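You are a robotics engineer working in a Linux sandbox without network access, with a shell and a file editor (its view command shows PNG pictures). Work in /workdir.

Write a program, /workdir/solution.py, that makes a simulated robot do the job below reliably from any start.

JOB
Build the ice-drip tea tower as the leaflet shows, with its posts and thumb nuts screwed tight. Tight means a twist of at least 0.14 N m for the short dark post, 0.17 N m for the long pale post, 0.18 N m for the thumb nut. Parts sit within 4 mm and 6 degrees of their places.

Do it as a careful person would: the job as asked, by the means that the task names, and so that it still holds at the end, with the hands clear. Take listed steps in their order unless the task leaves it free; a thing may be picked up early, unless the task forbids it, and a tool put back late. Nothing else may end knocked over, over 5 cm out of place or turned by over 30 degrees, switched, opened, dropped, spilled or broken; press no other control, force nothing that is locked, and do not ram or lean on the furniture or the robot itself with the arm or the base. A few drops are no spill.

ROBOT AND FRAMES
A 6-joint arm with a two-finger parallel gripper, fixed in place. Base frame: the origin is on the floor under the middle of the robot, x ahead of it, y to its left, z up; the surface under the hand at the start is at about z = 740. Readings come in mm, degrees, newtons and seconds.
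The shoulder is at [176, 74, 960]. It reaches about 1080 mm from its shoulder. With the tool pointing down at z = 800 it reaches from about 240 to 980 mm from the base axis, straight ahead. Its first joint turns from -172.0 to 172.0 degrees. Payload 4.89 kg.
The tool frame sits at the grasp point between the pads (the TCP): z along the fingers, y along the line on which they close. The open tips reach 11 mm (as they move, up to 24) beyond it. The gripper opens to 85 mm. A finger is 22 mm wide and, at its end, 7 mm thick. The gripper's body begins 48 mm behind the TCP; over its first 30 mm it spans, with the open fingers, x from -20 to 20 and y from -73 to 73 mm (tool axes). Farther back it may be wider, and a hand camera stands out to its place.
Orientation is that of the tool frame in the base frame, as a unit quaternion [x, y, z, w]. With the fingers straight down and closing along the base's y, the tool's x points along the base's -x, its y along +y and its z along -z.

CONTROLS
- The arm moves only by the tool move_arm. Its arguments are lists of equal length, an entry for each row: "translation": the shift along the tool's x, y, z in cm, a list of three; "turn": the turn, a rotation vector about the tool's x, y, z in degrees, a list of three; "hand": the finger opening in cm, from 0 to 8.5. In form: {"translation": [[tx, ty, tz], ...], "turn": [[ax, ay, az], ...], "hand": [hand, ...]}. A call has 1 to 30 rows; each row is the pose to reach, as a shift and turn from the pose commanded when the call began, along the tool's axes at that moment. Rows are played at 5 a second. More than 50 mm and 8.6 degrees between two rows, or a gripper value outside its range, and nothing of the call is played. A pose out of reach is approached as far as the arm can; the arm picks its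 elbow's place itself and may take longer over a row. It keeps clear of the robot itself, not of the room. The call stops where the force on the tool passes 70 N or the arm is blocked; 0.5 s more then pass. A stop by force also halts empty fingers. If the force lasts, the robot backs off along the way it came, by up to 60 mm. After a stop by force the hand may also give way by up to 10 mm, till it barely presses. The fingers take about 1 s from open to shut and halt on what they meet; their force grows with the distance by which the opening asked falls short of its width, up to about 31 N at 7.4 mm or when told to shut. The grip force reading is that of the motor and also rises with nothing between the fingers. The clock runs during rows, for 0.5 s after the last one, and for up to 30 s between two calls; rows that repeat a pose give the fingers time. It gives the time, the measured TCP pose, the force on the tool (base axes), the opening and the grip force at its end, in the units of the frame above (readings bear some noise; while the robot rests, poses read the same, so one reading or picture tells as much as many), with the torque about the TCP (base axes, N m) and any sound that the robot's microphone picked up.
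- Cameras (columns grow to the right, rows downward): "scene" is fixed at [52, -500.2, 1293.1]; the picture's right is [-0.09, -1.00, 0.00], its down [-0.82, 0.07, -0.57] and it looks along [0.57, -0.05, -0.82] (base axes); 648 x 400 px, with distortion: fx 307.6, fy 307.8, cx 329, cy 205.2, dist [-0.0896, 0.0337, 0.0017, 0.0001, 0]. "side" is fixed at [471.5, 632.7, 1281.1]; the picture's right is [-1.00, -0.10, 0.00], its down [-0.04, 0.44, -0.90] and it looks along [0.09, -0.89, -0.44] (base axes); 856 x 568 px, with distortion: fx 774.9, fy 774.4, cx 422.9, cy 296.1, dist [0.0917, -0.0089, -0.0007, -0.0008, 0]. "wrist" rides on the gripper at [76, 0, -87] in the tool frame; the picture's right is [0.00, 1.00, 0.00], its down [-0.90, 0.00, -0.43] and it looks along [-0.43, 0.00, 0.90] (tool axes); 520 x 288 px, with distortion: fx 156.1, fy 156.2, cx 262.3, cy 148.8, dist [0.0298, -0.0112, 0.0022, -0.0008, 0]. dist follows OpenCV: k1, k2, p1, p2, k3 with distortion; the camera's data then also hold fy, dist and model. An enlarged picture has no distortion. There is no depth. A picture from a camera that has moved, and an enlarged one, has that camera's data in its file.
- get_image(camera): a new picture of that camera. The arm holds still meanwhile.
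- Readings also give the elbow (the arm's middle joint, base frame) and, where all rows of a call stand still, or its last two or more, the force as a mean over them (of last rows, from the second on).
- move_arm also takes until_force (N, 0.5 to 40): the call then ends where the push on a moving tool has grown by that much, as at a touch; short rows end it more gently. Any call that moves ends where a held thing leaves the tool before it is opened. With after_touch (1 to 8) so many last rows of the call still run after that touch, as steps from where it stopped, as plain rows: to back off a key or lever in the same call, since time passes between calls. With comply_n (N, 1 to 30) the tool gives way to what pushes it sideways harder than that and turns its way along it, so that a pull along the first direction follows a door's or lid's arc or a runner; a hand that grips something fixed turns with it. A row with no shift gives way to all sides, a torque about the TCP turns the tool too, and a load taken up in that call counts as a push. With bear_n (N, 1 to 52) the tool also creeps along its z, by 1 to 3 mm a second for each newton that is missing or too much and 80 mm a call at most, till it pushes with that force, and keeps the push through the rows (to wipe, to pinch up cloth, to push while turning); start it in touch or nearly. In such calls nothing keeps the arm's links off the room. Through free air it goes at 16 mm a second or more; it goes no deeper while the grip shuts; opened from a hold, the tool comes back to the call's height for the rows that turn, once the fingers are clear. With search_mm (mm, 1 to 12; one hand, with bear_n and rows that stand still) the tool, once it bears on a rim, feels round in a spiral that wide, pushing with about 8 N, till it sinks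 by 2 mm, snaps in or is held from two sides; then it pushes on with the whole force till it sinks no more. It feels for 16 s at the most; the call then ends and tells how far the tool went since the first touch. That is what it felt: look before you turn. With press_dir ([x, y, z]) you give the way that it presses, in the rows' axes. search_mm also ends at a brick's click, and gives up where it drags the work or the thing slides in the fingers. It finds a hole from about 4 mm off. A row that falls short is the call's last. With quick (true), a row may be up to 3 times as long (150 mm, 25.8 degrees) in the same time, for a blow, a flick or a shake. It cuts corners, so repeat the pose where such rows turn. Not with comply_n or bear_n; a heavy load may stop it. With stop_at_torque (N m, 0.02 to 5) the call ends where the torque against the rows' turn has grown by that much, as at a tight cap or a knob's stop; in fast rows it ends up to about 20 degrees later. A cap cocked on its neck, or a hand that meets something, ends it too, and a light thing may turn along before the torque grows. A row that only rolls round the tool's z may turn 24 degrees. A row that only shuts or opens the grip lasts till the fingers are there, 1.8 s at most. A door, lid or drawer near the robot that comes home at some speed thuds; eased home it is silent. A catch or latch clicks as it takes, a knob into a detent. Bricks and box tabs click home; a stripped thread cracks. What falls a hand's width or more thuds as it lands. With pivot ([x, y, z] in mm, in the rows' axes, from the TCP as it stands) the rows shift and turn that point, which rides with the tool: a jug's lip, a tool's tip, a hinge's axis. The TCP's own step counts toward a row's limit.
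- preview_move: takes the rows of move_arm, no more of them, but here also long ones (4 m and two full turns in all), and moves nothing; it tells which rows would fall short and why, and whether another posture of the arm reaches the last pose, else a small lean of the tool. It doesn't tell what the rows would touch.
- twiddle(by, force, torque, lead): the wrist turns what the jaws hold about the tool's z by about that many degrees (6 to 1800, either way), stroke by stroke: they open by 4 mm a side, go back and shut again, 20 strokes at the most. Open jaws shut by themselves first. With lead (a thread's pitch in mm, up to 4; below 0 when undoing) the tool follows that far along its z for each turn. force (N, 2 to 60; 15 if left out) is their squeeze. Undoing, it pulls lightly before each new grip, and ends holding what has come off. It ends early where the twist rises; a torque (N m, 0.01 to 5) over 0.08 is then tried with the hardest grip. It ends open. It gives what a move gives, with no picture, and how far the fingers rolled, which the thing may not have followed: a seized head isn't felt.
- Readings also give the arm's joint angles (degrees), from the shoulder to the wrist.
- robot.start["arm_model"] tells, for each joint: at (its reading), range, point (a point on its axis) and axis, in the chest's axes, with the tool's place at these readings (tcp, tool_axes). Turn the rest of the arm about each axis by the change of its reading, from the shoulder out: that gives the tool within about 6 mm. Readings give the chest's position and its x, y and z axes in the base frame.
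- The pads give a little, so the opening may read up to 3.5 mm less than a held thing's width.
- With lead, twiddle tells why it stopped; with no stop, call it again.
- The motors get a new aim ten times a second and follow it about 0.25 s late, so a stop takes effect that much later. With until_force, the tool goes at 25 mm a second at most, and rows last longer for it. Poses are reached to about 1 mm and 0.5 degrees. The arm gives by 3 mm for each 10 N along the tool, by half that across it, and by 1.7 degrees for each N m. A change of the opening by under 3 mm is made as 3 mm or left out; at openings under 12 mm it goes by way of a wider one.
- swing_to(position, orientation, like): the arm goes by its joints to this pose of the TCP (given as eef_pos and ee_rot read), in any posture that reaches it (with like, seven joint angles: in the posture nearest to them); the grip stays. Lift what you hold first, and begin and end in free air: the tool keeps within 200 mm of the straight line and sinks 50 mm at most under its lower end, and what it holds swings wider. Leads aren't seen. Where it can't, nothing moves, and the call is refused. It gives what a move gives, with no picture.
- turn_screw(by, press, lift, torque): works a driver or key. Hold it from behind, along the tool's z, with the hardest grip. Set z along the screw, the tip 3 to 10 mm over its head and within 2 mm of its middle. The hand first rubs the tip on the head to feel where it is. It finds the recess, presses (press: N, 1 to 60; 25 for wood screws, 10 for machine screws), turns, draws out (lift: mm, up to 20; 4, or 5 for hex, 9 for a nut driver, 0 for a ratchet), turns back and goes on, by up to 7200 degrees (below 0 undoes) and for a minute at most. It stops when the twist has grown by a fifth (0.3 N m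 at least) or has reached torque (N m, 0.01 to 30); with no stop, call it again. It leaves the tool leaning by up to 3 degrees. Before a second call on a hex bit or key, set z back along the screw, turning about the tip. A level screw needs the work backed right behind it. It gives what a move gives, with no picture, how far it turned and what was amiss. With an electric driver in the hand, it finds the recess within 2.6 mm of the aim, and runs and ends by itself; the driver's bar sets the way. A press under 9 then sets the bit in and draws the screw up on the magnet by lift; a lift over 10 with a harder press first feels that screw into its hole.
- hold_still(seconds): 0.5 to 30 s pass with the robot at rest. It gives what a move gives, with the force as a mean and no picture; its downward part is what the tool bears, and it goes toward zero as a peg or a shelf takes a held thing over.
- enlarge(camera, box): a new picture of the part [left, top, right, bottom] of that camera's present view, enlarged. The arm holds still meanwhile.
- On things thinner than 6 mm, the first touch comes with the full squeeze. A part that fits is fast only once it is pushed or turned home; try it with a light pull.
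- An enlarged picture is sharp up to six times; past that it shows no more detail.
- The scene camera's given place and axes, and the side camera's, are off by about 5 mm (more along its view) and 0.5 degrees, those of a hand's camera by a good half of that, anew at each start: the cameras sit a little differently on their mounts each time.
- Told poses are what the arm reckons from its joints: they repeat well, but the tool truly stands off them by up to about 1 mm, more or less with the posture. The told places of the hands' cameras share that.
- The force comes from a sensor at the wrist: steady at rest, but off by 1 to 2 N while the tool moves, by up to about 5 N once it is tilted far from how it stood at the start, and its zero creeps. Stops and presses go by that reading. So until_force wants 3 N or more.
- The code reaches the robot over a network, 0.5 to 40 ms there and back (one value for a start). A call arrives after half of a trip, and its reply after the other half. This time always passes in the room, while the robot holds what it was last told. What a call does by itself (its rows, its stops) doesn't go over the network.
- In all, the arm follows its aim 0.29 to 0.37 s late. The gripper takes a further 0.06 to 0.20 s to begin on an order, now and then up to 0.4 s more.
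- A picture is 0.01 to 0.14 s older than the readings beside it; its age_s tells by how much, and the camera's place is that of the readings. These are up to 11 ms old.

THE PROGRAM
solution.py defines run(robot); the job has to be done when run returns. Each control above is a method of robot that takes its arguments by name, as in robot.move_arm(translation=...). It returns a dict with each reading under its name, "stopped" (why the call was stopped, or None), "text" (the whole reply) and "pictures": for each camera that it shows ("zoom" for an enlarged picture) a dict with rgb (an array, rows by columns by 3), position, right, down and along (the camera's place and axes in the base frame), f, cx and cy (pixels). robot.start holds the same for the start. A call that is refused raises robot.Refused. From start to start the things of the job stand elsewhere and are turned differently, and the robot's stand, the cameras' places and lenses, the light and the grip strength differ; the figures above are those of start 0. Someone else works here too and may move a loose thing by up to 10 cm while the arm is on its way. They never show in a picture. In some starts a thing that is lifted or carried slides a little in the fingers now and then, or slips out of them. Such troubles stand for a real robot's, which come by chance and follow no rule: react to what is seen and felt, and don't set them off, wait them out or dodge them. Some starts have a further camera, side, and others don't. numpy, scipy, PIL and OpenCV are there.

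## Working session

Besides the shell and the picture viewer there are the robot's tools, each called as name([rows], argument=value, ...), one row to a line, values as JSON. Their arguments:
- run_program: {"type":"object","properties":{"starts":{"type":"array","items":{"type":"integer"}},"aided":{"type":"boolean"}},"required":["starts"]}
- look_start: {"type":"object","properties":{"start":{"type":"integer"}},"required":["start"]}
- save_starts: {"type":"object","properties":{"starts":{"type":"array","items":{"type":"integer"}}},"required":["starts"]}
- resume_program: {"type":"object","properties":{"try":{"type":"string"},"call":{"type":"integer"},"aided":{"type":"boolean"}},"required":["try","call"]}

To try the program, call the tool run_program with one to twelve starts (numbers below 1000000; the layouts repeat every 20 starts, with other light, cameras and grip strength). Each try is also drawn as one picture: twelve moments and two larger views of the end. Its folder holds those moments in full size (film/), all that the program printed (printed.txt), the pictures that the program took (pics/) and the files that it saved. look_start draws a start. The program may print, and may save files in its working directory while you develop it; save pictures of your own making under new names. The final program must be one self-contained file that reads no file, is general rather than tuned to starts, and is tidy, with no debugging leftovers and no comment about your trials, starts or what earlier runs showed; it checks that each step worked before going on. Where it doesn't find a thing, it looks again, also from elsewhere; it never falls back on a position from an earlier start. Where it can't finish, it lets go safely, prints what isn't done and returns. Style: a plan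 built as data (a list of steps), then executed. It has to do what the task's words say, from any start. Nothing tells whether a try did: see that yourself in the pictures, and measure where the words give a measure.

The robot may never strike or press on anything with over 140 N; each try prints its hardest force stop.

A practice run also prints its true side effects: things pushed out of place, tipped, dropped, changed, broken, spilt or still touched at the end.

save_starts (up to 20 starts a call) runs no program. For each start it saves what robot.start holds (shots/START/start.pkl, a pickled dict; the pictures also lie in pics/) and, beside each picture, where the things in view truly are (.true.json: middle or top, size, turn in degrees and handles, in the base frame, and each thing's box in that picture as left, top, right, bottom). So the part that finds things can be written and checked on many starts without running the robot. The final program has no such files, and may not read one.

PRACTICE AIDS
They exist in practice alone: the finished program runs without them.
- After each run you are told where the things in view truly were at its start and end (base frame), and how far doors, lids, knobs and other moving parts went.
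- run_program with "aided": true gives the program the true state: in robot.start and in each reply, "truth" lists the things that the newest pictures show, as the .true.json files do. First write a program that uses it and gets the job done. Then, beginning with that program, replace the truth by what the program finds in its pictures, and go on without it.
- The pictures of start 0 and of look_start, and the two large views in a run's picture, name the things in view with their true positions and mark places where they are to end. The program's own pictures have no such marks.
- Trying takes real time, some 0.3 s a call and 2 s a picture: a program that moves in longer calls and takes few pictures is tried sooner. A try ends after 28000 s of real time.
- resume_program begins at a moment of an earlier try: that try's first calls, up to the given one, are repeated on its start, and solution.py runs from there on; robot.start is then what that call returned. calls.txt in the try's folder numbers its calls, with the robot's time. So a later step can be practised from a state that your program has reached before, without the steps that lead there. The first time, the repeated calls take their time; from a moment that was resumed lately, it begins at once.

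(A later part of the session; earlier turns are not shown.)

```bash
cd /workdir && cat src/a_geom.py src/b_arm.py src/c_shapes.py
```

```text
import collections
import functools
import itertools

import cv2
import numpy as np
from scipy import ndimage
from scipy.optimize import least_squares
from scipy.spatial.transform import Rotation

# ----------------------------------------------------------------------------
# Geometry: millimetres, degrees, 4 x 4 poses
# ----------------------------------------------------------------------------

X, Y, Z = np.eye(3)
TABLE = 740.0


def unit(v):
    v = np.asarray(v, float)
    return v / np.linalg.norm(v, axis=-1, keepdims=True)


def turn(vector):
    """Rotation matrix of a rotation vector in degrees."""
    return cv2.Rodrigues(np.radians(np.asarray(vector, float)))[0]


def turn_vector(rotation):
    return Rotation.from_matrix(rotation[:3, :3]).as_rotvec(degrees=True)


def pose(position=(0, 0, 0), rotation=None):
    t = np.eye(4)
    t[:3, 3] = position
    if rotation is not None:
        t[:3, :3] = rotation
    return t


def inverse(t):
    return pose(-t[:3, :3].T @ t[:3, 3], t[:3, :3].T)


def apply(t, points):
    return np.asarray(points, float) @ t[:3, :3].T + t[:3, 3]


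def shifted(t, vector):
    return pose(t[:3, 3] + vector, t[:3, :3])


def heading(angle):
    return np.array([np.cos(np.radians(angle)), np.sin(np.radians(angle)), 0.0])


def bearing(v):
    return float(np.degrees(np.arctan2(v[1], v[0])))


def wrap(angle, period=360.0):
    return (angle + period / 2) % period - period / 2


def angle_between(a, b):
    return float(np.degrees(np.arccos(np.clip(unit(a) @ unit(b), -1, 1))))


def flat_distance(a, b):
    return float(np.hypot(a[0] - b[0], a[1] - b[1]))


def hand_axes(yaw, lean=0.0):
    """Tool axes: fingers down, the camera facing `yaw`, the tips leaning that way by `lean`."""
    return turn(Z * yaw) @ turn(Y * (180.0 - lean))


# ----------------------------------------------------------------------------
# The arm
# ----------------------------------------------------------------------------

class Kinematics:
    """Closed-form kinematics of the arm in its elbow-up posture, sized from the robot's own model."""

    def __init__(self, start):
        model = start['arm_model']
        points = np.array(model['point']) + start['chest position']
        side = np.array(model['axis'][1])
        self.origin = points[0]
        self.upper = np.linalg.norm(np.cross(points[3] - points[1], side))
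        self.fore = np.linalg.norm(np.cross(points[4] - points[3], side))
        self.offset = (points[5] - points[0]) @ side
        self.elbow_offset = (points[3] - points[0]) @ side
        tcp = np.array(model['tcp']) + start['chest position']
        self.link = abs((tcp - points[5]) @ model['axis'][5])
        self.length = (tcp - points[5]) @ model['axis'][6]
        self.limits = np.array(model['range'])[[0, 1, 3, 4, 5, 6]]

    def forward(self, q):
        """The tool's pose, and the elbow and the three wrist joints' places."""
        swing = turn(Z * q[0])
        ahead, side = swing[:, 0], swing[:, 1]
        a, b = np.radians([q[1], q[1] + q[2]])
        elbow = self.origin + self.elbow_offset * side + self.upper * (np.sin(a) * ahead + np.cos(a) * Z)
        first = elbow + self.fore * (np.sin(b) * ahead + np.cos(b) * Z)
        second = first + (self.offset - self.elbow_offset) * side
        pitched = swing @ turn(Y * (q[1] + q[2] - q[3]))
        third = second + self.link * pitched[:, 0]
        axes = pitched @ turn(X * (90 - q[4])) @ turn(Y * 180) @ turn(Z * q[5])
        return pose(third + self.length * axes[:, 2], axes), np.array([elbow, first, second, third])

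    def solve(self, tool, margin=4.0):
        """Joint angles for a tool pose, or None where it is out of easy reach."""
        axis = tool[:3, 2]
        wrist = tool[:3, 3] - self.length * axis - self.origin
        radius = np.hypot(wrist[0], wrist[1])
        if radius < self.offset + 130:
            return None
        q0 = bearing(wrist) - np.degrees(np.arcsin(self.offset / radius))
        ahead, side = heading(q0), heading(q0 + 90)
        link = np.cross(axis, side)
        if np.linalg.norm(link) < 0.4:
            return None
        link = unit(link)
        pitch = np.degrees(np.arctan2(-link[2], link @ ahead))
        x, z = (wrist - self.link * link) @ ahead, (wrist - self.link * link)[2]
        bend = (x * x + z * z - self.upper ** 2 - self.fore ** 2) / (2 * self.upper * self.fore)
        if abs(bend) > np.cos(np.radians(10 + 2 * margin)):
            return None
        q2 = np.arccos(bend)
        q1 = np.arctan2(x, z) - np.arctan2(self.fore * np.sin(q2), self.upper + self.fore * bend)
        q1, q2 = np.degrees([q1, q2])
        q4 = np.degrees(np.arccos(np.clip(axis @ side, -1, 1)))
        q = np.array([q0, q1, q2, q1 + q2 - pitch, q4, 0.0])
        q[5] = bearing(self.forward(q)[0][:3, :3].T @ tool[:3, 0])
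        inside = np.all(q > self.limits[:, 0] + margin) and np.all(q < self.limits[:, 1] - margin)
        return q if inside else None


class Arm:
    """Moves the tool through absolute poses and keeps the latest readings."""

    def __init__(self, robot):
        self.robot = robot
        self.kin = Kinematics(robot.start)
        self.hand = float(min(robot.start['opening'], 85.0))
        self.note(robot.start)
        self.aim = self.tool.copy()

    def note(self, reply):
        self.reply = reply
        self.tool = pose(reply['eef_pos'], Rotation.from_quat(reply['ee_rot']).as_matrix())
        self.joints = np.array(reply['joint angles'])[[0, 1, 3, 4, 5, 6]]
        self.opening = reply['opening']
        self.force = np.array(reply.get('mean force', reply['force']))
        return reply

    def play(self, poses, hand=None, **options):
        """One call through these poses. Returns the reason for a stop, or None."""
        if hand is not None:
            self.hand = float(np.clip(hand, 0, 85))
        steps = [inverse(self.aim) @ p for p in poses]
        reply = self.note(self.robot.move_arm(
            translation=[(s[:3, 3] / 10).tolist() for s in steps],
            turn=[turn_vector(s).tolist() for s in steps],
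            hand=[self.hand / 10] * len(steps), **options))
        off = inverse(poses[-1]) @ self.tool
        astray = np.linalg.norm(off[:3, 3]) > 2.5 or np.linalg.norm(turn_vector(off)) > 1.0
        self.aim = self.tool.copy() if reply['stopped'] or astray or 'bear_n' in options else poses[-1]
        return reply['stopped']

    def follow(self, poses, hand=None, **options):
        """Plays any number of poses, in as many calls as it takes."""
        for first in range(0, len(poses), 20):
            stop = self.play(poses[first:first + 20], hand, **options)
            if stop:
                return stop
        return None

    @staticmethod
    def line(start, end, step=45.0, angle=8.0):
        shift, spin = end[:3, 3] - start[:3, 3], turn_vector(inverse(start) @ end)
        count = int(max(1, np.ceil(np.linalg.norm(shift) / step), np.ceil(np.linalg.norm(spin) / angle)))
        return [pose(start[:3, 3] + shift * s, start[:3, :3] @ turn(spin * s))
                for s in np.arange(1, count + 1) / count]

    def arc(self, start, end):
        """Poses between two reachable ones, with all joints turning evenly."""
        a, b = self.kin.solve(start, -3.0), self.kin.solve(end, -3.0)
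        if a is None or b is None:
            return self.line(start, end)
        count = 1
        while True:
            poses = [self.kin.forward(a + (b - a) * s)[0] for s in np.arange(1, count) / count] + [end]
            steps = [inverse(p) @ n for p, n in zip([start] + poses, poses)]
            size = max(max(np.linalg.norm(s[:3, 3]) / 47, np.linalg.norm(turn_vector(s)) / 8.2) for s in steps)
            if size <= 1 and np.abs(b - a).max() <= 12 * count:
                return poses
            count = max(count + 1, int(count * size))

    def move(self, target, hand=None, step=45.0, **options):
        return self.follow(self.line(self.aim, target, step), hand, **options)

    def corrected(self, target):
        """The pose to ask for, so that the tool ends at the target despite its present error."""
        return pose(target[:3, 3] + (self.aim - self.tool)[:3, 3], self.aim[:3, :3] @ self.tool[:3, :3].T @ target[:3, :3])


# ----------------------------------------------------------------------------
# Shapes: stacks of prisms and cylinders, with the edges that a camera can see
# ----------------------------------------------------------------------------

def polygon(radius, corners, phase=0.0):
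    return np.array([radius * heading(phase + 360.0 * i / corners)[:2] for i in range(corners)])


def rectangle(length, width):
    return np.array([[1, 1], [-1, 1], [-1, -1], [1, -1]]) * [length / 2, width / 2]


def prism_planes(corners, bottom, top):
    """Rows (a, b, c, d) with a x + b y + c z + d <= 0 inside the prism."""
    sides = np.roll(corners, -1, 0) - corners
    normals = unit(np.c_[sides[:, 1], -sides[:, 0]])
    walls = np.c_[normals, np.zeros(len(corners)), -(normals * corners).sum(1)]
    return np.vstack([walls, [0, 0, 1, -top], [0, 0, -1, bottom]])


def hidden(points, eye, solids, slack=0.6):
    """Which points lie behind or inside one of the convex solids, seen from the eye."""
    result = np.zeros(len(points), bool)
    for planes in solids:
        here = points @ planes[:, :3].T + planes[:, 3] + slack
        there = planes[:, :3] @ eye + planes[:, 3] + slack
        crossing = here / np.where(np.abs(here - there) < 1e-9, 1e-9, here - there)
        enter = np.where(here > 0, np.where(there > 0, 2.0, crossing), 0.0).max(1)
        leave = np.where((here <= 0) & (there > 0), crossing, 1.0).min(1)
        result |= enter < leave
    return result


class Shape:
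    """A thing's form. The origin is the middle of its foot, and z runs up its axis."""

    def __init__(self, spacing=3.0):
        self.spacing = spacing
        self.samples = np.zeros((0, 4, 3))      # point, tangent, and the two adjoining faces' normals
        self.skin = np.zeros((0, 2, 3))         # point and normal
        self.cylinders, self.solids = [], []
        self.corners = np.zeros((0, 3))
        self.height = self.radius = 0.0

    def add_edge(self, points, tangents, first, second):
        self.samples = np.vstack([self.samples, np.stack(np.broadcast_arrays(points, tangents, first, second), 1)])

    def add_skin(self, points, normals):
        self.skin = np.vstack([self.skin, np.stack(np.broadcast_arrays(points, normals), 1)])

    def along(self, a, b):
        count = max(2, int(np.linalg.norm(b - a) / self.spacing))
        return a + (b - a) * ((np.arange(count) + 0.5) / count)[:, None]

    def around(self, radius):
        count = max(8, int(2 * np.pi * radius / self.spacing))
        return np.c_[polygon(1.0, count), np.zeros(count)]

    def circle(self, radius, z, face=None, wall=True, x=0.0):
        """A circular edge, seen where its flat face or its outer wall faces the camera."""
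        out = self.around(radius)
        first = out if face is None else face * Z
        self.add_edge(out * radius + [x, 0, z], np.cross(Z, out), first, out if wall else first)
        return self

    def hole(self, radius, z, face=1, x=0.0):
        return self.circle(radius, z, face, False, x)

    def add_solid(self, corners, bottom, top):
        self.solids.append(prism_planes(corners, bottom, top))
        self.corners = np.vstack([self.corners] + [np.c_[corners, np.full(len(corners), z)] for z in (bottom, top)])
        self.height = max(self.height, top)
        self.radius = max(self.radius, np.linalg.norm(corners, axis=1).max())

    def cylinder(self, radius, bottom, top, ends=(-1, 1), x=0.0, skin=True):
        self.add_solid(polygon(radius, 16) + [x, 0], bottom, top)
        self.cylinders.append((radius, self.along(np.array([x, 0, bottom]), np.array([x, 0, top]))))
        for face in ends:
            self.circle(radius, top if face > 0 else bottom, face, x=x)
        if skin:
            out = self.around(radius)[::3]
            for z in np.linspace(bottom, top, 2 + int(np.ceil((top - bottom) / 14)))[1:-1]:
                self.add_skin(out * radius + [x, 0, z], out)
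        return self

    def face(self, radius, z, side=1):
        """Points on a flat ring that show the thing's colour."""
        self.add_skin(self.around(radius)[::2] * radius + Z * z, side * Z)
        return self

    def prism(self, corners, bottom, top, skin=True):
        self.add_solid(corners, bottom, top)
        normals = self.solids[-1][:len(corners), :3]
        points = np.c_[corners, np.zeros(len(corners))]
        for i, (a, b) in enumerate(zip(points, np.roll(points, -1, 0))):
            self.add_edge(self.along(a, b) + Z * top, unit(b - a), normals[i], Z)
            self.add_edge(self.along(a, b) + Z * bottom, unit(b - a), normals[i], -Z)
            self.add_edge(self.along(a + Z * bottom, a + Z * top), Z, normals[i], normals[i - 1])
            if skin:
                self.add_skin(self.along((a + b) / 2 + Z * bottom, (a + b) / 2 + Z * top)[1::3], normals[i])
        return self

    def board(self, length, width, bottom, top, rows=2):
        self.prism(rectangle(length, width), bottom, top, skin=False)
        spots = np.array([[x * length, y * width, 0]
                          for x in np.linspace(-0.45, 0.45, 10) for y in np.linspace(-0.4, 0.4, rows)])
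        self.add_skin(spots + Z * top, Z)
        self.add_skin(spots + Z * bottom, -Z)
        return self

    def edges(self, place, eye, covers=()):
        """Points and tangents of the edges seen from the eye when the thing is at this place."""
        local = apply(inverse(place), eye)
        point, tangent, first, second = self.samples.transpose(1, 0, 2)
        rays = unit(local - point)
        facing = np.maximum((rays * first).sum(1), (rays * second).sum(1)) > 0.08
        points, tangents = [point[facing]], [tangent[facing]]
        for radius, axis in self.cylinders:
            out = (local - axis[0]) * [1, 1, 0]
            distance = np.linalg.norm(out)
            if distance > radius * 1.05:
                slant = radius / distance
                for side in (-1, 1):
                    outline = slant * out + side * np.sqrt(1 - slant ** 2) * np.cross(Z, out)
                    points.append(axis + radius * outline / distance)
                    tangents.append(np.broadcast_to(Z, axis.shape))
        points, tangents = np.vstack(points), np.vstack(tangents)
        seen = ~hidden(points, local, self.solids)
        points, tangents = apply(place, points[seen]), tangents[seen] @ place[:3, :3].T
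        seen = ~hidden(points, eye, covers, -1.0)
        return points[seen], tangents[seen]

    def surface(self, place, eye, covers=()):
        """Points of the thing's surface seen from the eye."""
        local = apply(inverse(place), eye)
        point, normal = self.skin.transpose(1, 0, 2)
        point = point[(unit(local - point) * normal).sum(1) > 0.3]
        point = apply(place, point[~hidden(point, local, self.solids)])
        return point[~hidden(point, eye, covers, -1.0)]

    def placed(self, place):
        return [planes @ inverse(place) for planes in self.solids]


STUD = 75.0         # the studs' distance from the tower's axis
BASE_TOP = 24.0
FOOT = 12.0         # the length of a post's brass foot


def post_shape(length):
    corners = polygon(14.43, 6, 30)
    shape = Shape().prism(corners, 0, length).cylinder(3.9, length, length + 19, (), skin=False)
    points = np.c_[corners, np.full(6, FOOT)]
    for a, b, normal in zip(points, np.roll(points, -1, 0), shape.solids[0][:, :3]):
        shape.add_edge(shape.along(a, b), unit(b - a), normal, normal)
    return shape.hole(3.1, length + 20).face(9, length).hole(4.5, 0, -1)


def glass_shape(bottom, top, bore, marks):
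    shape = Shape().cylinder(28, bottom, top).hole(bore, top).face(12, top)
    for z in marks:
        shape.circle(27.9, z)
    return shape


def nut_shape():
    shape = Shape(2.0).cylinder(14.2, 0, 13.5, (-1,)).cylinder(12.2, 16.9, 17, (1,), skin=False)
    return shape.face(8, 17).face(9, 0, -1).hole(4.5, 0, -1)


SHAPES = {
    'base': Shape(5.0).board(204, 116, 0, BASE_TOP).hole(29.5, BASE_TOP)
    .cylinder(3.9, BASE_TOP, 33, (), STUD, False).hole(3.1, 34, x=STUD)
    .cylinder(3.9, BASE_TOP, 33, (), -STUD, False).hole(3.1, 34, x=-STUD),
    'shelf': Shape(4.0).board(192, 54, 0, 10).hole(15.2, 10).hole(4.8, 10, x=STUD).hole(4.8, 10, x=-STUD),
    'rack': Shape(5.0).board(230, 68, 0, 32).hole(9, 32, x=-15).hole(9, 32, x=75),
    'leaflet': Shape(8.0).board(300, 420, 0, 2, rows=8),
    'dark post': post_shape(78),
    'pale post': post_shape(94),
    'beaker': glass_shape(0, 66, 25.8, (18, 36, 54)),
    'ice funnel': glass_shape(26, 92, 25.3, (45, 63, 81)).cylinder(7.5, 0, 26, (), skin=False),
    'leaf funnel': Shape().cylinder(24, 26, 72).hole(21.3, 72).cylinder(7.5, 0, 26, (), skin=False),
    'ring': Shape().cylinder(21, 9, 18).cylinder(14.5, 0, 9, (), skin=False).hole(10.5, 18).face(16, 18)
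    .face(18, 9, -1).hole(8.3, 0, -1).hole(12.5, 0, -1),
    'basket': Shape().cylinder(24.5, 28, 36).cylinder(20, 0, 28, ()).hole(18.9, 36).face(21.7, 36),
    'plate': Shape().cylinder(22, 7, 16).cylinder(17.5, 0, 7, (), skin=False).hole(18, 16).face(20, 16).face(16, 16)
    .face(12, 0, -1).hole(16, 0, -1),
    'lid': Shape().cylinder(28, 7, 17).cylinder(24.3, 0, 7, (), skin=False).hole(7, 17).face(20, 17)
    .face(15, 0, -1).hole(22.5, 0, -1),
    'nut': nut_shape(),
    'needle': Shape(2.0).cylinder(10, 84, 101.5).cylinder(3, 0, 84, (), skin=False).face(5, 101.5),
}
```

```bash
cd /workdir && cat src/d_view.py src/e_find.py
```

```text
# ----------------------------------------------------------------------------
# Pictures, and fitting shapes to their edges
# ----------------------------------------------------------------------------

class View:
    """One picture with its camera. `mount` corrects the told camera pose, `covers` are solids in the way."""

    def __init__(self, picture, mount, covers=()):
        axes = Rotation.from_matrix(np.column_stack([picture[k] for k in ('right', 'down', 'along')]))
        self.told = pose(picture['position'], axes.as_matrix())
        self.mount, self.covers = mount, list(covers)
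        self.f, self.centre = picture['f'], np.array([picture['cx'], picture['cy']])
        self.dist = picture.get('dist')
        self.rgb = cv2.GaussianBlur(picture['rgb'].astype(np.float32), (0, 0), 0.8)
        self.size = np.array(self.rgb.shape[1::-1])
        self.fields = {}

    @property
    def pose(self):
        return self.told @ self.mount

    @property
    def eye(self):
        return self.pose[:3, 3]

    def project(self, points, camera=None):
        local = apply(inverse(self.pose if camera is None else camera), points)
        flat = np.clip(local[..., :2] / np.maximum(local[..., 2:], 1e-3), -3, 3)
        if self.dist is not None:
            square = (flat ** 2).sum(-1, keepdims=True)
            flat = flat * (1 + self.dist[0] * square + self.dist[1] * square ** 2)
        return flat * self.f + self.centre

    def inside(self, pixels, margin=2.0):
        return np.all((pixels >= margin) & (pixels <= self.size - 1 - margin), -1)

    def scale(self, point):
        """Pixels to a millimetre at this point."""
        return self.f / max(apply(inverse(self.pose), point)[2], 30.0)

    @staticmethod
    def sample(image, pixels):
        pixels = np.ascontiguousarray(pixels, np.float32)
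        return cv2.remap(image, pixels, None, cv2.INTER_LINEAR, borderMode=cv2.BORDER_REPLICATE)

    def outline(self, shape, place, covers=()):
        """The shape's visible edge points, their pixels and the edges' normals in the picture."""
        points, tangents = shape.edges(place, self.eye, self.covers + list(covers))
        pixels = self.project(points)
        along = self.project(points + tangents * 0.1) - pixels + 1e-9
        return points, pixels, unit(along[:, ::-1] * [1, -1])

    def claimed(self, things, kind):
        """The pixels that known things take up, save for those that a part of this kind may stand in front of."""
        mask = np.zeros(self.rgb.shape[:2], np.uint8)
        for thing in things:
            if thing.kind.colour == kind.colour or kind.colour in ('grey', 'print') or thing.name == 'leaflet':
                corners = apply(thing.place, thing.shape.corners)
                if apply(inverse(self.pose), corners)[:, 2].min() > 20:
                    cv2.fillConvexPoly(mask, cv2.convexHull(self.project(corners).round().astype(np.int32)), 1)
        return cv2.dilate(mask, np.ones((7, 7), np.uint8)) > 0

    def field(self, blur):
        """Edge strength and doubled edge direction, as a vector of length up to one per pixel."""
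        blur = 2 ** (round(2 * np.log2(max(blur, 0.5))) / 2)
        if blur not in self.fields:
            logs = np.log(self.rgb + 14)
            dx, dy = (cv2.Sobel(logs, -1, i, 1 - i, scale=1 / 8) for i in (1, 0))
            vector = np.dstack([(dx * dx - dy * dy).mean(2), (2 * dx * dy).mean(2)])
            vector /= (dx * dx + dy * dy).mean(2, keepdims=True) + 0.02 ** 2
            self.fields[blur] = cv2.GaussianBlur(vector, (0, 0), blur) * np.hypot(1, blur / 1.6)
        return self.fields[blur]

    def match(self, pixels, normals, reach):
        """How far along each normal the likeliest edge lies, and how clear it is (0 to 1)."""
        steps = np.arange(-np.ceil(reach) - 1.5, np.ceil(reach) + 1.6, 0.5)
        side = normals[:, ::-1] * [1, -1]
        line = pixels[:, None] + steps[:, None] * normals[:, None]
        profile = sum(self.sample(self.rgb, line + s * side[:, None]) for s in (-1.2, 0, 1.2)) / 3
        slope = np.linalg.norm(profile[:, 2:] - profile[:, :-2], axis=2)
        contrast = slope[:, 1:-1] / (np.linalg.norm(profile[:, 2:-2], axis=2) + 24)
        before, middle, after = slope[:, :-2], slope[:, 1:-1], slope[:, 2:]
        clear = np.where((middle >= before) & (middle > after), contrast ** 2 / (contrast ** 2 + 0.02 ** 2), 0)
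        offsets = steps[2:-2] + 0.25 * (after - before) / np.maximum(2 * middle - before - after, 1e-6)
        best = (clear * np.exp(-0.7 * (steps[2:-2] / reach) ** 2)).argmax(1)
        rows = np.arange(len(pixels))
        return np.clip(offsets[rows, best], -reach - 1, reach + 1), clear[rows, best]


def nudged(place, frame, change):
    """The place after a small shift and turn, both given in the axes of `frame` and about its origin."""
    return frame @ pose(change[:3], turn(change[3:])) @ inverse(frame) @ place


def edge_pairs(view, shape, place, reach, covers=()):
    """Model points, the pixels of the edges found near them, the normals there, and weights."""
    points, pixels, normals = view.outline(shape, place, covers)
    keep = view.inside(pixels, 3)
    points, pixels, normals = points[keep], pixels[keep], normals[keep]
    if len(points) < 4:
        return None
    offsets, clear = view.match(pixels, normals, max(1.5, reach * view.scale(points.mean(0))))
    return points, pixels + offsets[:, None] * normals, normals, clear


def misfit(view, pairs, move=None, camera=None):
    points, found, normals, _ = pairs
    return ((view.project(points if move is None else apply(move, points), camera) - found) * normals).sum(1)


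def robust_step(residuals, weights, count, slack, spread, pull=None):
    """The change of `count` numbers that best lowers the residuals, outliers aside."""
    start = residuals(np.zeros(count))
    slopes = np.column_stack([(residuals(0.05 * e) - start) / 0.05 for e in np.eye(count)])
    change, pull = np.zeros(count), np.zeros(count) if pull is None else pull
    stiffness = 1 / np.asarray(slack, float) ** 2
    for width in (2 * spread, spread, spread):
        trust = weights / (1 + ((start + slopes @ change) / width) ** 2) ** 2
        change = np.linalg.solve(slopes.T @ (trust[:, None] * slopes) + np.diag(stiffness),
                                 -slopes.T @ (trust * start) - stiffness * pull)
    return change


REACHES = (3.0, 2.0, 1.2, 0.8, 0.6)


def align(things, views, slack, frame, covers=(), reaches=REACHES):
    """The common move that fits these (shape, place) pairs to the pictures.

    `slack` tells how freely they may shift and turn in `frame` (0: not at all).
    """
    free = np.flatnonzero(slack)
    total, moved = np.zeros(len(free)), np.eye(4)

    def move(change):
        full = np.zeros(6)
        full[free] = change
        return nudged(np.eye(4), frame, full)

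    for reach in reaches:
        found = []
        for i, (shape, place) in enumerate(things):
            rest = [s for j, (other, at) in enumerate(things) if j != i for s in other.placed(moved @ at)]
            found += [(v, edge_pairs(v, shape, moved @ place, reach, rest + list(covers))) for v in views]
        found = [(v, pairs) for v, pairs in found if pairs is not None]
        if not found:
            break

        def residuals(change):
            return np.concatenate([misfit(v, pairs, move(change)) for v, pairs in found])

        width = max(0.8, 0.6 * reach * max(v.scale(frame[:3, 3]) for v, _ in found))
        change = robust_step(residuals, np.concatenate([pairs[3] for _, pairs in found]), len(free),
                             np.asarray(slack)[free], width, total)
        total += change
        moved = move(change) @ moved
    return moved


def refine(shape, place, views, slack, frame=None, covers=(), reaches=REACHES):
    """The place of one shape, fitted to the pictures."""
    frame = pose(apply(place, Z * shape.height / 2)) if frame is None else frame
    return align([(shape, place)], views, slack, frame, covers, reaches) @ place


def support(shape, place, views, covers=()):
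    """The share of the shape's visible edges that the pictures bear out, and how many points that rests on."""
    hits = []
    for view in views:
        points, pixels, normals = view.outline(shape, place, covers)
        keep = view.inside(pixels, 3)
        if keep.sum() >= 4:
            width = max(1.2, 0.5 * view.scale(place[:3, 3]))
            offsets, clear = view.match(pixels[keep], normals[keep], width)
            doubled = np.c_[normals[:, 0] ** 2 - normals[:, 1] ** 2, 2 * normals[:, 0] * normals[:, 1]][keep]
            vector = view.sample(view.field(0.5), (pixels[keep] + offsets[:, None] * normals[keep])[None])[0]
            aligned = np.clip((unit(vector + 1e-9) * doubled).sum(1), 0, 1) ** 2
            hits.append(clear * aligned * np.exp(-0.5 * (offsets / width) ** 2))
    hits = np.concatenate(hits) if hits else np.zeros(0)
    return (float(hits.mean()) if len(hits) else 0.0), len(hits)


def calibrate(mount, things, views, reaches=(5, 4, 3, 2, 1.5, 1, 0.7, 0.7)):
    """Corrects the hand camera's mount in place, with the (shape, place) pairs of things on the table.

    Returns the things' corrected places.
    """
    places = [place for _, place in things]
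    for reach in reaches:
        found = [(i, v, edge_pairs(v, things[i][0], places[i], reach)) for i in range(len(things)) for v in views]
        found = [item for item in found if item[2] is not None]

        def moves(change):
            return [nudged(np.eye(4), pose(p[:3, 3]), [c[0], c[1], 0, 0, 0, c[2]])
                    for p, c in zip(places, change[6:].reshape(-1, 3))]

        def residuals(change):
            camera, move = mount @ pose(change[:3], turn(change[3:6])), moves(change)
            return np.concatenate([misfit(v, pairs, move[i], v.told @ camera) for i, v, pairs in found])

        count = 6 + 3 * len(things)
        pull = np.r_[mount[:3, 3], turn_vector(mount), np.zeros(count - 6)]
        change = robust_step(residuals, np.concatenate([pairs[3] for _, _, pairs in found]), count,
                             np.r_[[1.5] * 3, [0.2] * 3, [5.0] * (count - 6)], max(0.9, reach * 0.8), pull)
        places = [move @ place for move, place in zip(moves(change), places)]
        mount[:] = mount @ pose(change[:3], turn(change[3:6]))
    return places


# ----------------------------------------------------------------------------
# Finding things
# ----------------------------------------------------------------------------

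CELL = 4.0
GRID = np.stack([*np.meshgrid(np.arange(-1100, 1400, CELL), np.arange(-1300, 1300, CELL), indexing='ij')], -1)
GRID = np.dstack([GRID, np.full(GRID.shape[:2], TABLE)])


def chroma(rgb):
    logs = np.log(rgb + 6.0)
    return np.stack([logs[..., 0] - logs[..., 1], logs[..., 2] - logs[..., 1]], -1)


def commonest_chroma(rgb):
    """The chroma that most of the fairly bright and fairly grey pixels share."""
    values = chroma(rgb[rgb[..., 1] > 45])
    counts, *sides = np.histogram2d(*values.T, bins=(40, 50), range=[[-0.2, 0.2], [-0.3, 0.2]])
    peak = np.unravel_index(ndimage.gaussian_filter(counts, 1.5).argmax(), counts.shape)
    rough = np.array([side[i] + 0.005 for side, i in zip(sides, peak)])
    return np.median(values[np.linalg.norm(values - rough, axis=1) < 0.06], axis=0)


def largest_patch(mask):
    labels, count = ndimage.label(mask)
    return labels == 1 + np.bincount(labels.ravel(), minlength=2)[1:].argmax()


def table_votes(view, grey):
    """For each cell of the grid: above zero where the picture shows bare table, below where it shows other things."""
    pixels = view.project(GRID)
    rgb = view.sample(view.rgb, pixels)
    bare = (np.linalg.norm(chroma(rgb) - grey, axis=-1) < 0.09) & (rgb[..., 1] > 35)
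    return view.inside(pixels) * np.where(bare, 1, -0.6)


def table_top(votes):
    """The cells that the table's top covers, as far as it has been seen."""
    bare = largest_patch(ndimage.binary_opening(votes > 0, iterations=5))
    top = np.zeros(bare.shape, np.uint8)
    if bare.any():
        cv2.fillConvexPoly(top, cv2.convexHull(np.argwhere(bare)[:, ::-1].astype(np.int32)), 1)
    return top > 0


def ramp(values, zero, one):
    return np.clip((values - zero) / (one - zero), 0, 1)


# How well a pixel suits a colour, from its red and blue (both against the table's) and its brightness.
COLOURS = {
    'red': lambda r, b, light: ramp(r, 0.45, 0.7) * ramp(b + 0.6 * r, -0.05, 0.15),
    'blue': lambda r, b, light: ramp(b, 0.07, 0.2),
    'glass': lambda r, b, light: ramp(r, -0.025, -0.07) * ramp(b, 0.2, 0.1),
    'brown': lambda r, b, light: ramp(r, 0.12, 0.24) * ramp(b + 1.5 * r, -0.08, 0.05) * ramp(b + 0.45 * r, 0.2, 0.05),
    'pale': lambda r, b, light: ramp(r, 0.07, 0.13) * ramp(b + 1.2 * r, 0.05, -0.03) * ramp(b, -0.9, -0.65),
    'brass': lambda r, b, light: ramp(b + 2.2 * np.maximum(r, 0), -0.03, -0.2) * ramp(b, -0.15, -0.3),
    'grey': lambda r, b, light: ramp(np.abs(r - 0.05), 0.13, 0.08) * ramp(np.abs(b + 0.05), 0.2, 0.12),
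    'slate': lambda r, b, light: ramp(np.abs(r - 0.04), 0.14, 0.08) * ramp(np.abs(b), 0.2, 0.12) * ramp(light, 1.1, 0.5),
    'print': lambda r, b, light: ramp(np.abs(r - 0.07), 0.09, 0.04) * ramp(np.abs(b + 0.07), 0.2, 0.12),
    'black': lambda r, b, light: ramp(light, 0.55, 0.3) * ramp(r, 0.45, 0.3),
}


class Kind:
    """What the parts of one name share: colour, number, the turn after which they look the same, ways to rest."""

    def __init__(self, name, colour, count, symmetry, tilts, rare_tilts=()):
        self.name, self.colour, self.count, self.symmetry = name, colour, count, symmetry
        self.tilts, self.rare_tilts = tilts, rare_tilts
        self.shape = SHAPES[name]


KINDS = {kind.name: kind for kind in (
    Kind('base', 'slate', 1, 180, (0,)),
    Kind('rack', 'pale', 1, 360, (0,)),
    Kind('shelf', 'brown', 2, 180, (0,)),
    Kind('leaflet', 'print', 1, 360, (60,)),
    Kind('ring', 'red', 2, 0, (0,), (180,)),
    Kind('plate', 'blue', 1, 0, (0,), (180,)),
    Kind('dark post', 'brown', 2, 60, (90,), (0,)),
    Kind('lid', 'brown', 1, 0, (0,), (180,)),
    Kind('pale post', 'pale', 2, 60, (0,), (90,)),
    Kind('nut', 'brass', 2, 0, (0,), (180, 90)),
    Kind('beaker', 'glass', 1, 0, (0,), (90, 180)),
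    Kind('ice funnel', 'glass', 1, 0, (0, 90), (51, 180)),
    Kind('basket', 'grey', 1, 0, (0,), (82, 180)),
    Kind('leaf funnel', 'grey', 1, 0, (0, 90, 57), (180,)),
    Kind('needle', 'black', 1, 0, (0,), (85,)),
)}
SURE = 0.6      # a score above which no better candidate is sought
RAISED = {'shelf': 12.0, 'needle': 5.0}     # by the slats and by the rack's floor


class Thing:
    def __init__(self, kind, place, score=1.0):
        self.kind, self.name, self.shape = kind, kind.name, kind.shape
        self.place, self.score = place, score

    @property
    def middle(self):
        return apply(self.place, Z * self.shape.height / 2)

    @property
    def tilt(self):
        return angle_between(self.place[:3, 2], Z)

    @property
    def lying(self):
        return 20 < self.tilt < 160

    @property
    def solids(self):
        return self.shape.placed(self.place)


def clearance(points, solids):
    """How far each point lies outside the nearest of the convex solids (a little less near corners)."""
    result = np.full(points.shape[:-1], np.inf)
    for planes in solids:
        result = np.minimum(result, (points @ planes[:, :3].T + planes[:, 3]).max(-1))
    return result


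def resting(kind, spot, yaw, tilt, floor=TABLE):
    """The place of a part that rests on the floor with its middle over the spot."""
    rotation = turn(Z * yaw) @ turn(Y * tilt)
    middle = rotation[:, 2] * kind.shape.height / 2
    lowest = (kind.shape.corners @ rotation[2]).min()
    return pose([spot[0] - middle[0], spot[1] - middle[1], floor - lowest], rotation)


class Finder:
    """Looks for parts in pictures: colour proposes spots, edges settle the place."""

    def __init__(self, grey, table):
        self.grey = grey
        self.cells = table
        self.box = ndimage.find_objects(table.astype(int))[0]

    def on_table(self, points):
        cells = np.clip(((points - GRID[0, 0])[..., :2] / CELL).round().astype(int), 0, np.array(GRID.shape[:2]) - 1)
        return self.cells[cells[..., 0], cells[..., 1]]

    def tint(self, view, colour):
        """How well each pixel of the view suits the colour."""
        if 'shades' not in view.fields:
            shades = chroma(view.rgb) - self.grey
            bare = (np.linalg.norm(shades, axis=2) < 0.06) & (view.rgb[..., 1] > 35)
            level = 100.0
            if bare.mean() > 0.15:
                shades, level = shades - np.median(shades[bare], axis=0), np.percentile(view.rgb[bare, 1], 65)
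            view.fields['shades'] = shades[..., 0], shades[..., 1], view.rgb[..., 1] / level
        if colour not in view.fields:
            values = COLOURS[colour](*view.fields['shades']).astype(np.float32)
            if colour == 'print':
                busy = cv2.GaussianBlur(np.linalg.norm(view.field(0.5), axis=2), (0, 0), 8)
                values = np.minimum(1, 1.5 * cv2.GaussianBlur(values, (0, 0), 4)) * ramp(busy, 0.15, 0.35)
            view.fields[colour] = values.astype(np.float32)
        return view.fields[colour]

    def spots(self, kind, height, views, others, area=None):
        """Spots that are worth a closer search, the likeliest first."""
        places = GRID[self.box] + Z * height
        free = self.cells[self.box].copy()
        if area is not None:
            free &= np.linalg.norm((places - area[0])[..., :2], axis=-1) < area[1]
        points = places[free]
        total, seen = np.zeros((2, len(points)))
        for view in views:
            pixels = view.project(points)
            values = self.tint(view, kind.colour) * ~view.claimed(others, kind)
            if kind.colour == 'grey':
                values = values * np.linalg.norm(view.field(0.5), axis=2) ** 2
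            inside = view.inside(pixels)
            behind = view.eye + (points[inside] - view.eye) * (view.eye[2] - TABLE) / (view.eye[2] - TABLE - height)
            weight = np.where(self.on_table(behind), 1.0, 0.15)
            total[inside] += weight * values[tuple(pixels[inside].round().astype(int).T[::-1])]
            seen += inside
        likely = np.zeros(free.shape)
        likely[free] = total / (seen + 0.3)
        size = min(kind.shape.radius, 50.0) * 0.6 / CELL
        likely = ndimage.gaussian_filter(likely, size) - 0.7 * ndimage.gaussian_filter(likely, 4 * size)
        peaks = (likely == ndimage.maximum_filter(likely, int(3 * size) | 1)) & free & (likely > 0.02)
        return places[peaks][np.argsort(-likely[peaks])]

    @staticmethod
    def best_views(point, views, count=4):
        def framing(view):
            pixel = view.project(point)
            return min(40.0, np.minimum(pixel, view.size - pixel).min() / view.scale(point)) + view.scale(point)
        return [v for v in sorted(views, key=framing, reverse=True)[:count] if framing(v) > 0]

    def sweep(self, kind, place, views, radius, step, covers=()):
        """The best level shift of the place within the radius, and its merit."""
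        line = np.arange(-radius, radius + 0.1, step)
        shifts = np.array([[x, y, 0] for x in line for y in line if x * x + y * y <= 1.2 * radius ** 2])
        edge, edges, tint, tints = np.zeros((4, len(shifts)))
        for view in views:
            points, _, normals = view.outline(kind.shape, place, covers)
            if len(points) > 3:
                some = slice(None, None, 1 + len(points) // 90)
                doubled = np.c_[normals[:, 0] ** 2 - normals[:, 1] ** 2, 2 * normals[:, 0] * normals[:, 1]][some]
                pixels = view.project(points[some] + shifts[:, None])
                field = view.field(0.45 * step * view.scale(place[:3, 3]))
                edge += ((view.sample(field, pixels) * doubled).sum(2) * view.inside(pixels)).sum(1)
                edges += view.inside(pixels).sum(1)
            points = kind.shape.surface(place, view.eye, view.covers + list(covers))
            if len(points):
                pixels = view.project(points + shifts[:, None])
                tint += (view.sample(self.tint(view, kind.colour), pixels) * view.inside(pixels)).sum(1)
                tints += view.inside(pixels).sum(1)
        merit = edge / (edges + 15) + 0.4 * tint / (tints + 3)
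        return shifted(place, shifts[merit.argmax()]), merit.max()

    def judge(self, kind, place, views, covers=()):
        """From 0 to 1: how well edges and colour bear out a part at this place."""
        share, count = support(kind.shape, place, views, covers)
        tints = [np.zeros(0)]
        for view in views:
            pixels = view.project(kind.shape.surface(place, view.eye, view.covers + list(covers)))
            if view.inside(pixels).any():
                tints.append(view.sample(self.tint(view, kind.colour), pixels[view.inside(pixels)][None])[0])
        tints = np.concatenate(tints)
        colour = (tints.sum() + 0.5) / (len(tints) + 1)
        return share * count / (count + 6) * float(ramp(colour, 0.05, 0.5))

    def settle(self, kind, place, views, others):
        """A part refined from a place that is right to a few millimetres, still resting as it does."""
        covers = [s for other in others if flat_distance(other.middle, place[:3, 3]) < 120 + other.shape.radius
                  for s in other.solids]
        round_ = kind.symmetry == 0 and abs(place[2, 2]) > 0.99
        slack = [8, 8, 0, 0, 0, 0 if round_ else 8]
        coarse = (9.0, 6.0, 4.0) if kind.shape.radius > 200 else ()
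        place = refine(kind.shape, place, views, slack, covers=covers, reaches=coarse + REACHES)
        return Thing(kind, place, self.judge(kind, place, views, covers))

    def search(self, kind, spot, tilt, floor, views, others):
        """The part that best explains the pictures near the spot, with this tilt."""
        size = kind.shape.radius
        radius, step, stride = (170, 14, 6) if size > 200 else (45, 5, 6) if size > 60 else (24, 4, 12)
        period = kind.symmetry if tilt % 180 == 0 else 360
        yaws = np.arange(0, max(period, 1), stride)
        if kind.name == 'leaflet':
            yaws = bearing(-spot) + np.arange(-60, 61, stride)
        views = self.best_views(np.array([*spot[:2], floor + 20]), views)
        tried = [self.sweep(kind, resting(kind, spot, yaw, tilt, floor), views[:3], radius, step) for yaw in yaws]
        tried.sort(key=lambda item: -item[1])
        found = [self.settle(kind, self.sweep(kind, place, views, step, step / 2)[0], views, others)
                 for place, _ in tried[:3]]
        best = max(found, key=lambda thing: thing.score)
        if tilt == 90 or kind.name == 'rack':
            body = pose(apply(best.place, kind.shape.skin[:, 0]).mean(0))
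            other = self.sweep(kind, nudged(best.place, body, [0, 0, 0, 0, 0, 180]), views, 12, 2)[0]
            best = max(best, self.settle(kind, other, views, others), key=lambda thing: thing.score)
        return best

    def candidates(self, kind, tilts, views, others, area=None, floor=None, limit=4, enough=1):
        """Places where a part of this kind may be, the best first."""
        found = []
        for tilt in tilts:
            level = TABLE + RAISED.get(kind.name, 0) * (tilt == 0) if floor is None else floor
            place = resting(kind, (0, 0), 0, tilt, level)
            height = min(np.percentile(apply(place, kind.shape.skin[:, 0])[:, 2], 70), level + 90) - TABLE
            for spot in self.spots(kind, height, views, others, area)[:limit]:
                sure = [t for t in found if t.score > SURE]
                if len(sure) < enough and not any(flat_distance(t.middle, spot) < 25 for t in sure):
                    thing = self.search(kind, spot, tilt, level, views, others)
                    if not any(overlap(thing, other) for other in others + sure):
                        found.append(thing)
        return sorted(found, key=lambda thing: -thing.score)

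    def inventory(self, views, things, kinds, least):
        """Adds to the things what the pictures show of these kinds. Returns the doubtful candidates."""
        doubtful = []
        for kind in kinds:
            while lacking := kind.count - sum(t.kind is kind for t in things):
                found = self.candidates(kind, kind.tilts, views, things, enough=lacking)
                if not found or found[0].score < least:
                    doubtful += found[:lacking + 1]
                    break
                for thing in found[:lacking]:
                    if thing.score >= least and not any(overlap(thing, other) for other in things):
                        things.append(thing)
        return doubtful


def overlap(a, b):
    """Whether two things cannot both be where they are thought to be."""
    if {a.name, b.name} == {'needle', 'rack'}:
        return False
    return any(clearance(apply(p.place, np.vstack([p.shape.skin[:, 0], Z * p.shape.height * 0.7])), q.solids).min() < -2.5
               for p, q in ((a, b), (b, a)))
```

```bash
cd /workdir && cat src/f_room.py src/g_eyes.py src/h_work.py
```

```text
# ----------------------------------------------------------------------------
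# The hand's bulk, and keeping it clear of things
# ----------------------------------------------------------------------------

TRAVEL_LEVEL = TABLE + 128      # above every loose part, wherever it may have been put
UNDERSIDE = np.array([-Z] + [unit(heading(a) - Z * drop) for a in range(0, 360, 45) for drop in (0, 1)])


def tip_reach(opening):
    """How far the finger tips reach beyond the TCP."""
    return 24.0 - 57.15 * (0.9947 - np.sqrt(1 - (opening / 114.3 - 0.103) ** 2))


def box_points(low, high, spacing=10.0):
    lines = [np.linspace(a, b, 2 + int(abs(b - a) / spacing)) for a, b in zip(low, high)]
    points = np.stack(np.meshgrid(*lines), -1).reshape(-1, 3)
    return points[np.any(np.isclose(points, low) | np.isclose(points, high), axis=1)]


def finger_boxes(opening):
    """The pad and the link behind it of one finger, as pairs of opposite corners in the tool frame."""
    half, tip = opening / 2, tip_reach(opening)
    return [((-11, half, tip - 38), (11, half + 8, tip)), ((-14, half + 2, tip - 62), (14, half + 30, tip - 36))]


@functools.lru_cache(maxsize=None)
def hand_points(opening):
    """Points on the pads, and on the rest of the hand with its camera, in the tool frame."""
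    pad, link = (box_points(*box) for box in finger_boxes(opening))
    span = 66 + opening / 12
    knuckle = box_points((-20, opening / 2 + 8, -48), (20, span, -32))
    side = np.vstack([link, knuckle])
    body = [side, side * [1, -1, 1], box_points((-20, -span, -95), (20, span, -48), 12),
            box_points((-52, -16, -115), (-30, 16, -77), 12), box_points((60, -22, -115), (100, 22, -75), 12),
            box_points((38, -8, -125), (66, 8, -95), 12)]
    body += [np.c_[polygon(42, 16), np.full(16, z)] for z in range(-200, -80, 22)]
    return np.vstack([pad, pad * [1, -1, 1]]), np.vstack(body)


def hand_solids(tool, opening):
    """The parts of the hand that stand in its camera's way."""
    knuckle = (-20, opening * 0.3 + 6, -75), (20, opening / 2 + 44, tip_reach(opening) - 54)
    solids = [prism_planes(rectangle(60, 146), -110, -62) @ inverse(tool)]
    for low, high in finger_boxes(opening) + [knuckle]:
        corners = rectangle(high[0] - low[0], high[1] - low[1]) + [0, (low[1] + high[1]) / 2]
        solids += [prism_planes(side * corners, low[2], high[2]) @ inverse(tool) for side in (1, -1)]
    return solids


def needed_rise(points, things, sideways, above):
    """How far the points must rise to keep these margins from the things and the table."""
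    need = TABLE + above - points[:, 2].min()
    for thing in things:
        bound = np.hypot(thing.shape.radius, thing.shape.height / 2) + max(sideways, above) * 1.5
        near = points[np.hypot(*(points - thing.middle)[:, :2].T) < bound]
        for planes in thing.solids if len(near) else ():
            slope = np.where(np.abs(planes[:, 2]) < 1e-6, 1e-6, planes[:, 2])
            grown = planes[:, 3] - sideways * np.hypot(planes[:, 0], planes[:, 1]) - above * np.abs(slope)
            crossing = -(near @ planes[:, :3].T + grown) / slope
            top, bottom = crossing[:, slope > 0].min(1), crossing[:, slope < 0].max(1)
            need = max(need, top[top > bottom].max(initial=-np.inf))
    return need


class Room:
    """The things as last seen, and the room that they leave for the arm."""

    def __init__(self, kin):
        self.kin = kin
        self.things = []

    def named(self, name):
        return [thing for thing in self.things if thing.name == name]

    def apart_from(self, *some):
        return [thing for thing in self.things if thing not in some]

    def arm_points(self, tool):
        """Points on the underside of the forearm and the wrist, or None where the pose is out of reach."""
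        joints = self.kin.solve(tool, 1.0)
        if joints is None:
            return None
        elbow, first, second, third = self.kin.forward(joints)[1]
        centres = [np.linspace(elbow, first, 12)[3:], [third - 25 * tool[:3, 2], third + 25 * tool[:3, 2]]]
        centres += [np.linspace(a - 25 * unit(b - a), b, 6) for a, b in ((first, second), (second, third))]
        return (np.vstack(centres)[:, None] + 45 * UNDERSIDE).reshape(-1, 3)

    def fits(self, tool, opening, margin, part=None, carried=False):
        """Whether the hand can come straight down to this pose at the part, keeping a margin from all else."""
        pads, body = (apply(tool, points) for points in hand_points(round(opening)))
        others, arm = self.apart_from(part), self.arm_points(tool)
        return (arm is not None and needed_rise(pads, others, min(margin, 8), 0.5) <= 0
                and needed_rise(body, others, margin, max(margin, 6)) <= 0
                and needed_rise(arm, others, margin + 10, margin + 8) <= 0
                and (carried or part is None or needed_rise(body, [part], 2, 2) <= 0))

    def travel_rise(self, tool, opening, part=None, hold=None, margin=18.0):
        """How far this pose lies under the height at which the hand and its load may travel."""
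        points = np.vstack(hand_points(round(opening)))
        if part is not None:
            points = np.vstack([points, apply(hold, np.vstack([part.shape.corners, part.shape.samples[::3, 0]]))])
        points, arm = apply(tool, points), self.arm_points(tool)
        if arm is not None:
            points = np.vstack([points, arm])
        return max(needed_rise(points, self.apart_from(part), margin, margin), TRAVEL_LEVEL - points[:, 2].min())


# ----------------------------------------------------------------------------
# The hand camera
# ----------------------------------------------------------------------------

class Camera:
    """Takes enlarged pictures with the hand camera, and keeps its calibration."""

    def __init__(self, robot, arm):
        self.robot, self.arm = robot, arm
        self.mount = np.eye(4)
        self.whole = View(robot.start['pictures']['wrist'], self.mount)
        self.on_tool = inverse(arm.tool) @ self.whole.told
        self.bias = np.zeros(3)
        self.taken = []

    def take(self, box):
        view = View(self.robot.enlarge(camera='wrist', box=box)['pictures']['zoom'], self.mount,
                    hand_solids(self.arm.tool, self.arm.opening))
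        view.tool = self.arm.tool
        view.told[:3, 3] -= self.bias
        return view

    def frame(self, points, margin):
        """A picture that shows these points with a margin around them."""
        camera = self.arm.tool @ self.on_tool
        around = np.vstack([np.eye(3), -np.eye(3)]) * margin
        pixels = self.whole.project((np.reshape(points, (-1, 1, 3)) + around).reshape(-1, 3), camera)
        size = self.whole.size
        low, high = np.clip(pixels.min(0), 0, size), np.clip(pixels.max(0), 0, size)
        span = np.round(size * np.clip(((high - low) / size).max(), 1 / 6, 1))
        corner = np.clip(np.round((low + high - span) / 2), 0, size - span)
        return self.take([int(v) for v in (*corner, *(corner + span))])

    def agree_with_arm(self, views):
        """Removes the fixed offset between the camera's told places and the tool's."""
        rows = np.vstack([np.hstack([view.tool[:3, :3], np.eye(3)[:, :2]]) for view in views])
        offsets = np.concatenate([view.told[:3, 3] - view.tool[:3, 3] for view in views])
        found = np.linalg.lstsq(rows, offsets, rcond=None)[0]
        self.on_tool[:3, 3], bias = found[:3], np.append(found[3:], 0.0)
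        self.bias += bias
        for view in views:
            view.told[:3, 3] -= bias

    def footprint(self, tool, box, places):
        """Which of these places a picture of the box would show from this tool pose."""
        pixels = self.whole.project(places, tool @ self.on_tool)
        return np.all((pixels > np.add(box[:2], 14)) & (pixels < np.subtract(box[2:], 14)), -1)


# ----------------------------------------------------------------------------
# Getting about and looking
# ----------------------------------------------------------------------------

class Trouble(Exception):
    """A move or a check that did not turn out as it should."""


SURVEY_BOX = [110, 0, 414, 168]
CLOSE_BOX = [132, 24, 392, 168]


class Scout:
    """Moves the hand about above the things and keeps track of where they are."""

    def __init__(self, robot):
        self.robot = robot
        self.arm = Arm(robot)
        self.kin = self.arm.kin
        self.camera = Camera(robot, self.arm)
        self.room = Room(self.kin)
        self.finder = None
        self.held = self.hold = None        # the part in the fingers, and its pose in the tool frame

    def azimuth(self, point):
        return bearing(point - self.kin.origin)

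    def lifted(self, tool, opening, part=None, hold=None):
        return shifted(tool, Z * max(0.0, self.room.travel_rise(tool, opening, part, hold)))

    def route(self, target, opening):
        """Poses that lead up, over everything and down to the target, or None."""
        load = max(opening, self.arm.opening), self.held, self.hold
        first, last = self.lifted(self.arm.aim, *load), self.lifted(target, *load)
        level = [first] + self.arm.arc(first, last)
        heights = np.array([tool[2, 3] + max(0.0, self.room.travel_rise(tool, *load)) for tool in level])
        heights[1:-1] = ndimage.maximum_filter1d(heights, 3)[1:-1]
        heights = np.minimum(np.maximum.accumulate(heights), np.maximum.accumulate(heights[::-1])[::-1])
        stops = [self.arm.aim] + [shifted(t, Z * (z - t[2, 3])) for t, z in zip(level, heights)] + [target]
        if any(self.kin.solve(tool, 0.0) is None for tool in stops[1:]):
            return None
        return [tool for a, b in zip(stops, stops[1:]) if not np.allclose(a, b, atol=0.02)
                for tool in self.arm.line(a, b, 48.0, 8.4)]

    def travel(self, target, opening=None):
        """Takes the hand to the target; an empty one is set to the opening on the way."""
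        poses = self.route(target, self.arm.opening if opening is None else opening)
        if poses is None:
            raise Trouble('no way leads there')
        self.expect_free(self.arm.follow(poses + [target], opening))

    def expect_free(self, stop):
        if stop:
            raise Trouble(f'the arm was stopped ({stop})')

    def viewpoints(self, point, height, turns):
        """Hand poses from which the camera looks down on the point, its side turned by about these angles."""
        poses = []
        for turned in turns:
            for lean, extra in itertools.product((0, 15, 30), (0, 30, -30)):
                axes = turn(Z * self.azimuth(point)) @ turn(Y * -lean) @ hand_axes(turned + extra)
                tool = self.lifted(pose(point - axes[:, 2] * height, axes), 85)
                if self.room.fits(tool, 85, 12):
                    poses.append(tool)
                    break
        return poses

    def scan_table(self):
        """Pictures from high up that together show the table twice over, as far as the arm could reach."""
        self.expect_free(self.arm.move(shifted(self.arm.aim, Z * max(0, TABLE + 330 - self.arm.aim[2, 3])), 85))
        places = GRID[::4, ::4]
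        radius = np.hypot(*np.moveaxis((places - self.kin.origin)[..., :2], -1, 0))
        pool = [pose(self.kin.origin * [1, 1, 0] + heading(a) * r + Z * (TABLE + 330), hand_axes(a, lean))
                for r, lean, stride in ((400, 0, 20), (590, 0, 15), (760, 14, 12)) for a in range(-140, 100, stride)]
        pool = [(tool, self.camera.footprint(tool, SURVEY_BOX, places)) for tool in pool
                if self.kin.solve(tool) is not None]
        views, seen = [], np.zeros(radius.shape)
        grey = commonest_chroma(self.camera.whole.rgb)
        votes = table_votes(self.camera.whole, grey) * 0.2 * (radius_of(GRID, self.arm.aim) < 400)
        while len(views) < 24:
            top = table_top(votes)[::4, ::4]
            wanted = np.where(top, ramp(seen, 2, 0), 0.3 * (seen == 0) * ndimage.binary_dilation(top, iterations=8))
            wanted = wanted * (radius > 270) * (radius < 1040)
            gains = np.array([wanted[shown].sum() for _, shown in pool])
            if gains.max() < 22:
                break
            way = np.array([flat_distance(tool[:3, 3], self.arm.aim[:3, 3]) for tool, _ in pool])
            tool, shown = pool.pop(int((gains / (way + 250) ** 2 * (gains >= 22)).argmax()))
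            self.travel(tool)
            views.append(self.camera.take(SURVEY_BOX))
            seen += shown
            votes += table_votes(views[-1], grey)
        grey = commonest_chroma(np.vstack([view.rgb for view in views]))
        self.finder = Finder(grey, table_top(sum(table_votes(view, grey) for view in views)))
        return views

    def close_views(self, point, turns, height=170.0, radius=105.0):
        views = []
        for tool in self.viewpoints(point, height, turns):
            self.travel(tool)
            views.append(self.camera.frame(point, radius))
        return views

    def survey(self):
        """Finds the base, calibrates the camera on it, and then finds everything else."""
        things = self.room.things
        views = self.scan_table()
        self.finder.inventory(views, things, [KINDS['base'], KINDS['leaflet']], 0.3)
        if not self.room.named('base'):
            raise Trouble('the base is not to be seen')
        base = self.room.named('base')[0]
        views += self.close_views(base.middle, (-120, -30, 60, 140))
        self.camera.agree_with_arm(views)
        base.place = calibrate(self.camera.mount, [(base.shape, base.place)], views)[0]
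        self.finder.inventory(views, things, KINDS.values(), 0.45)
        self.finder.inventory(views, things, KINDS.values(), 0.32)


def radius_of(places, tool):
    return np.linalg.norm((places - tool[:3, 3])[..., :2], axis=-1)
```

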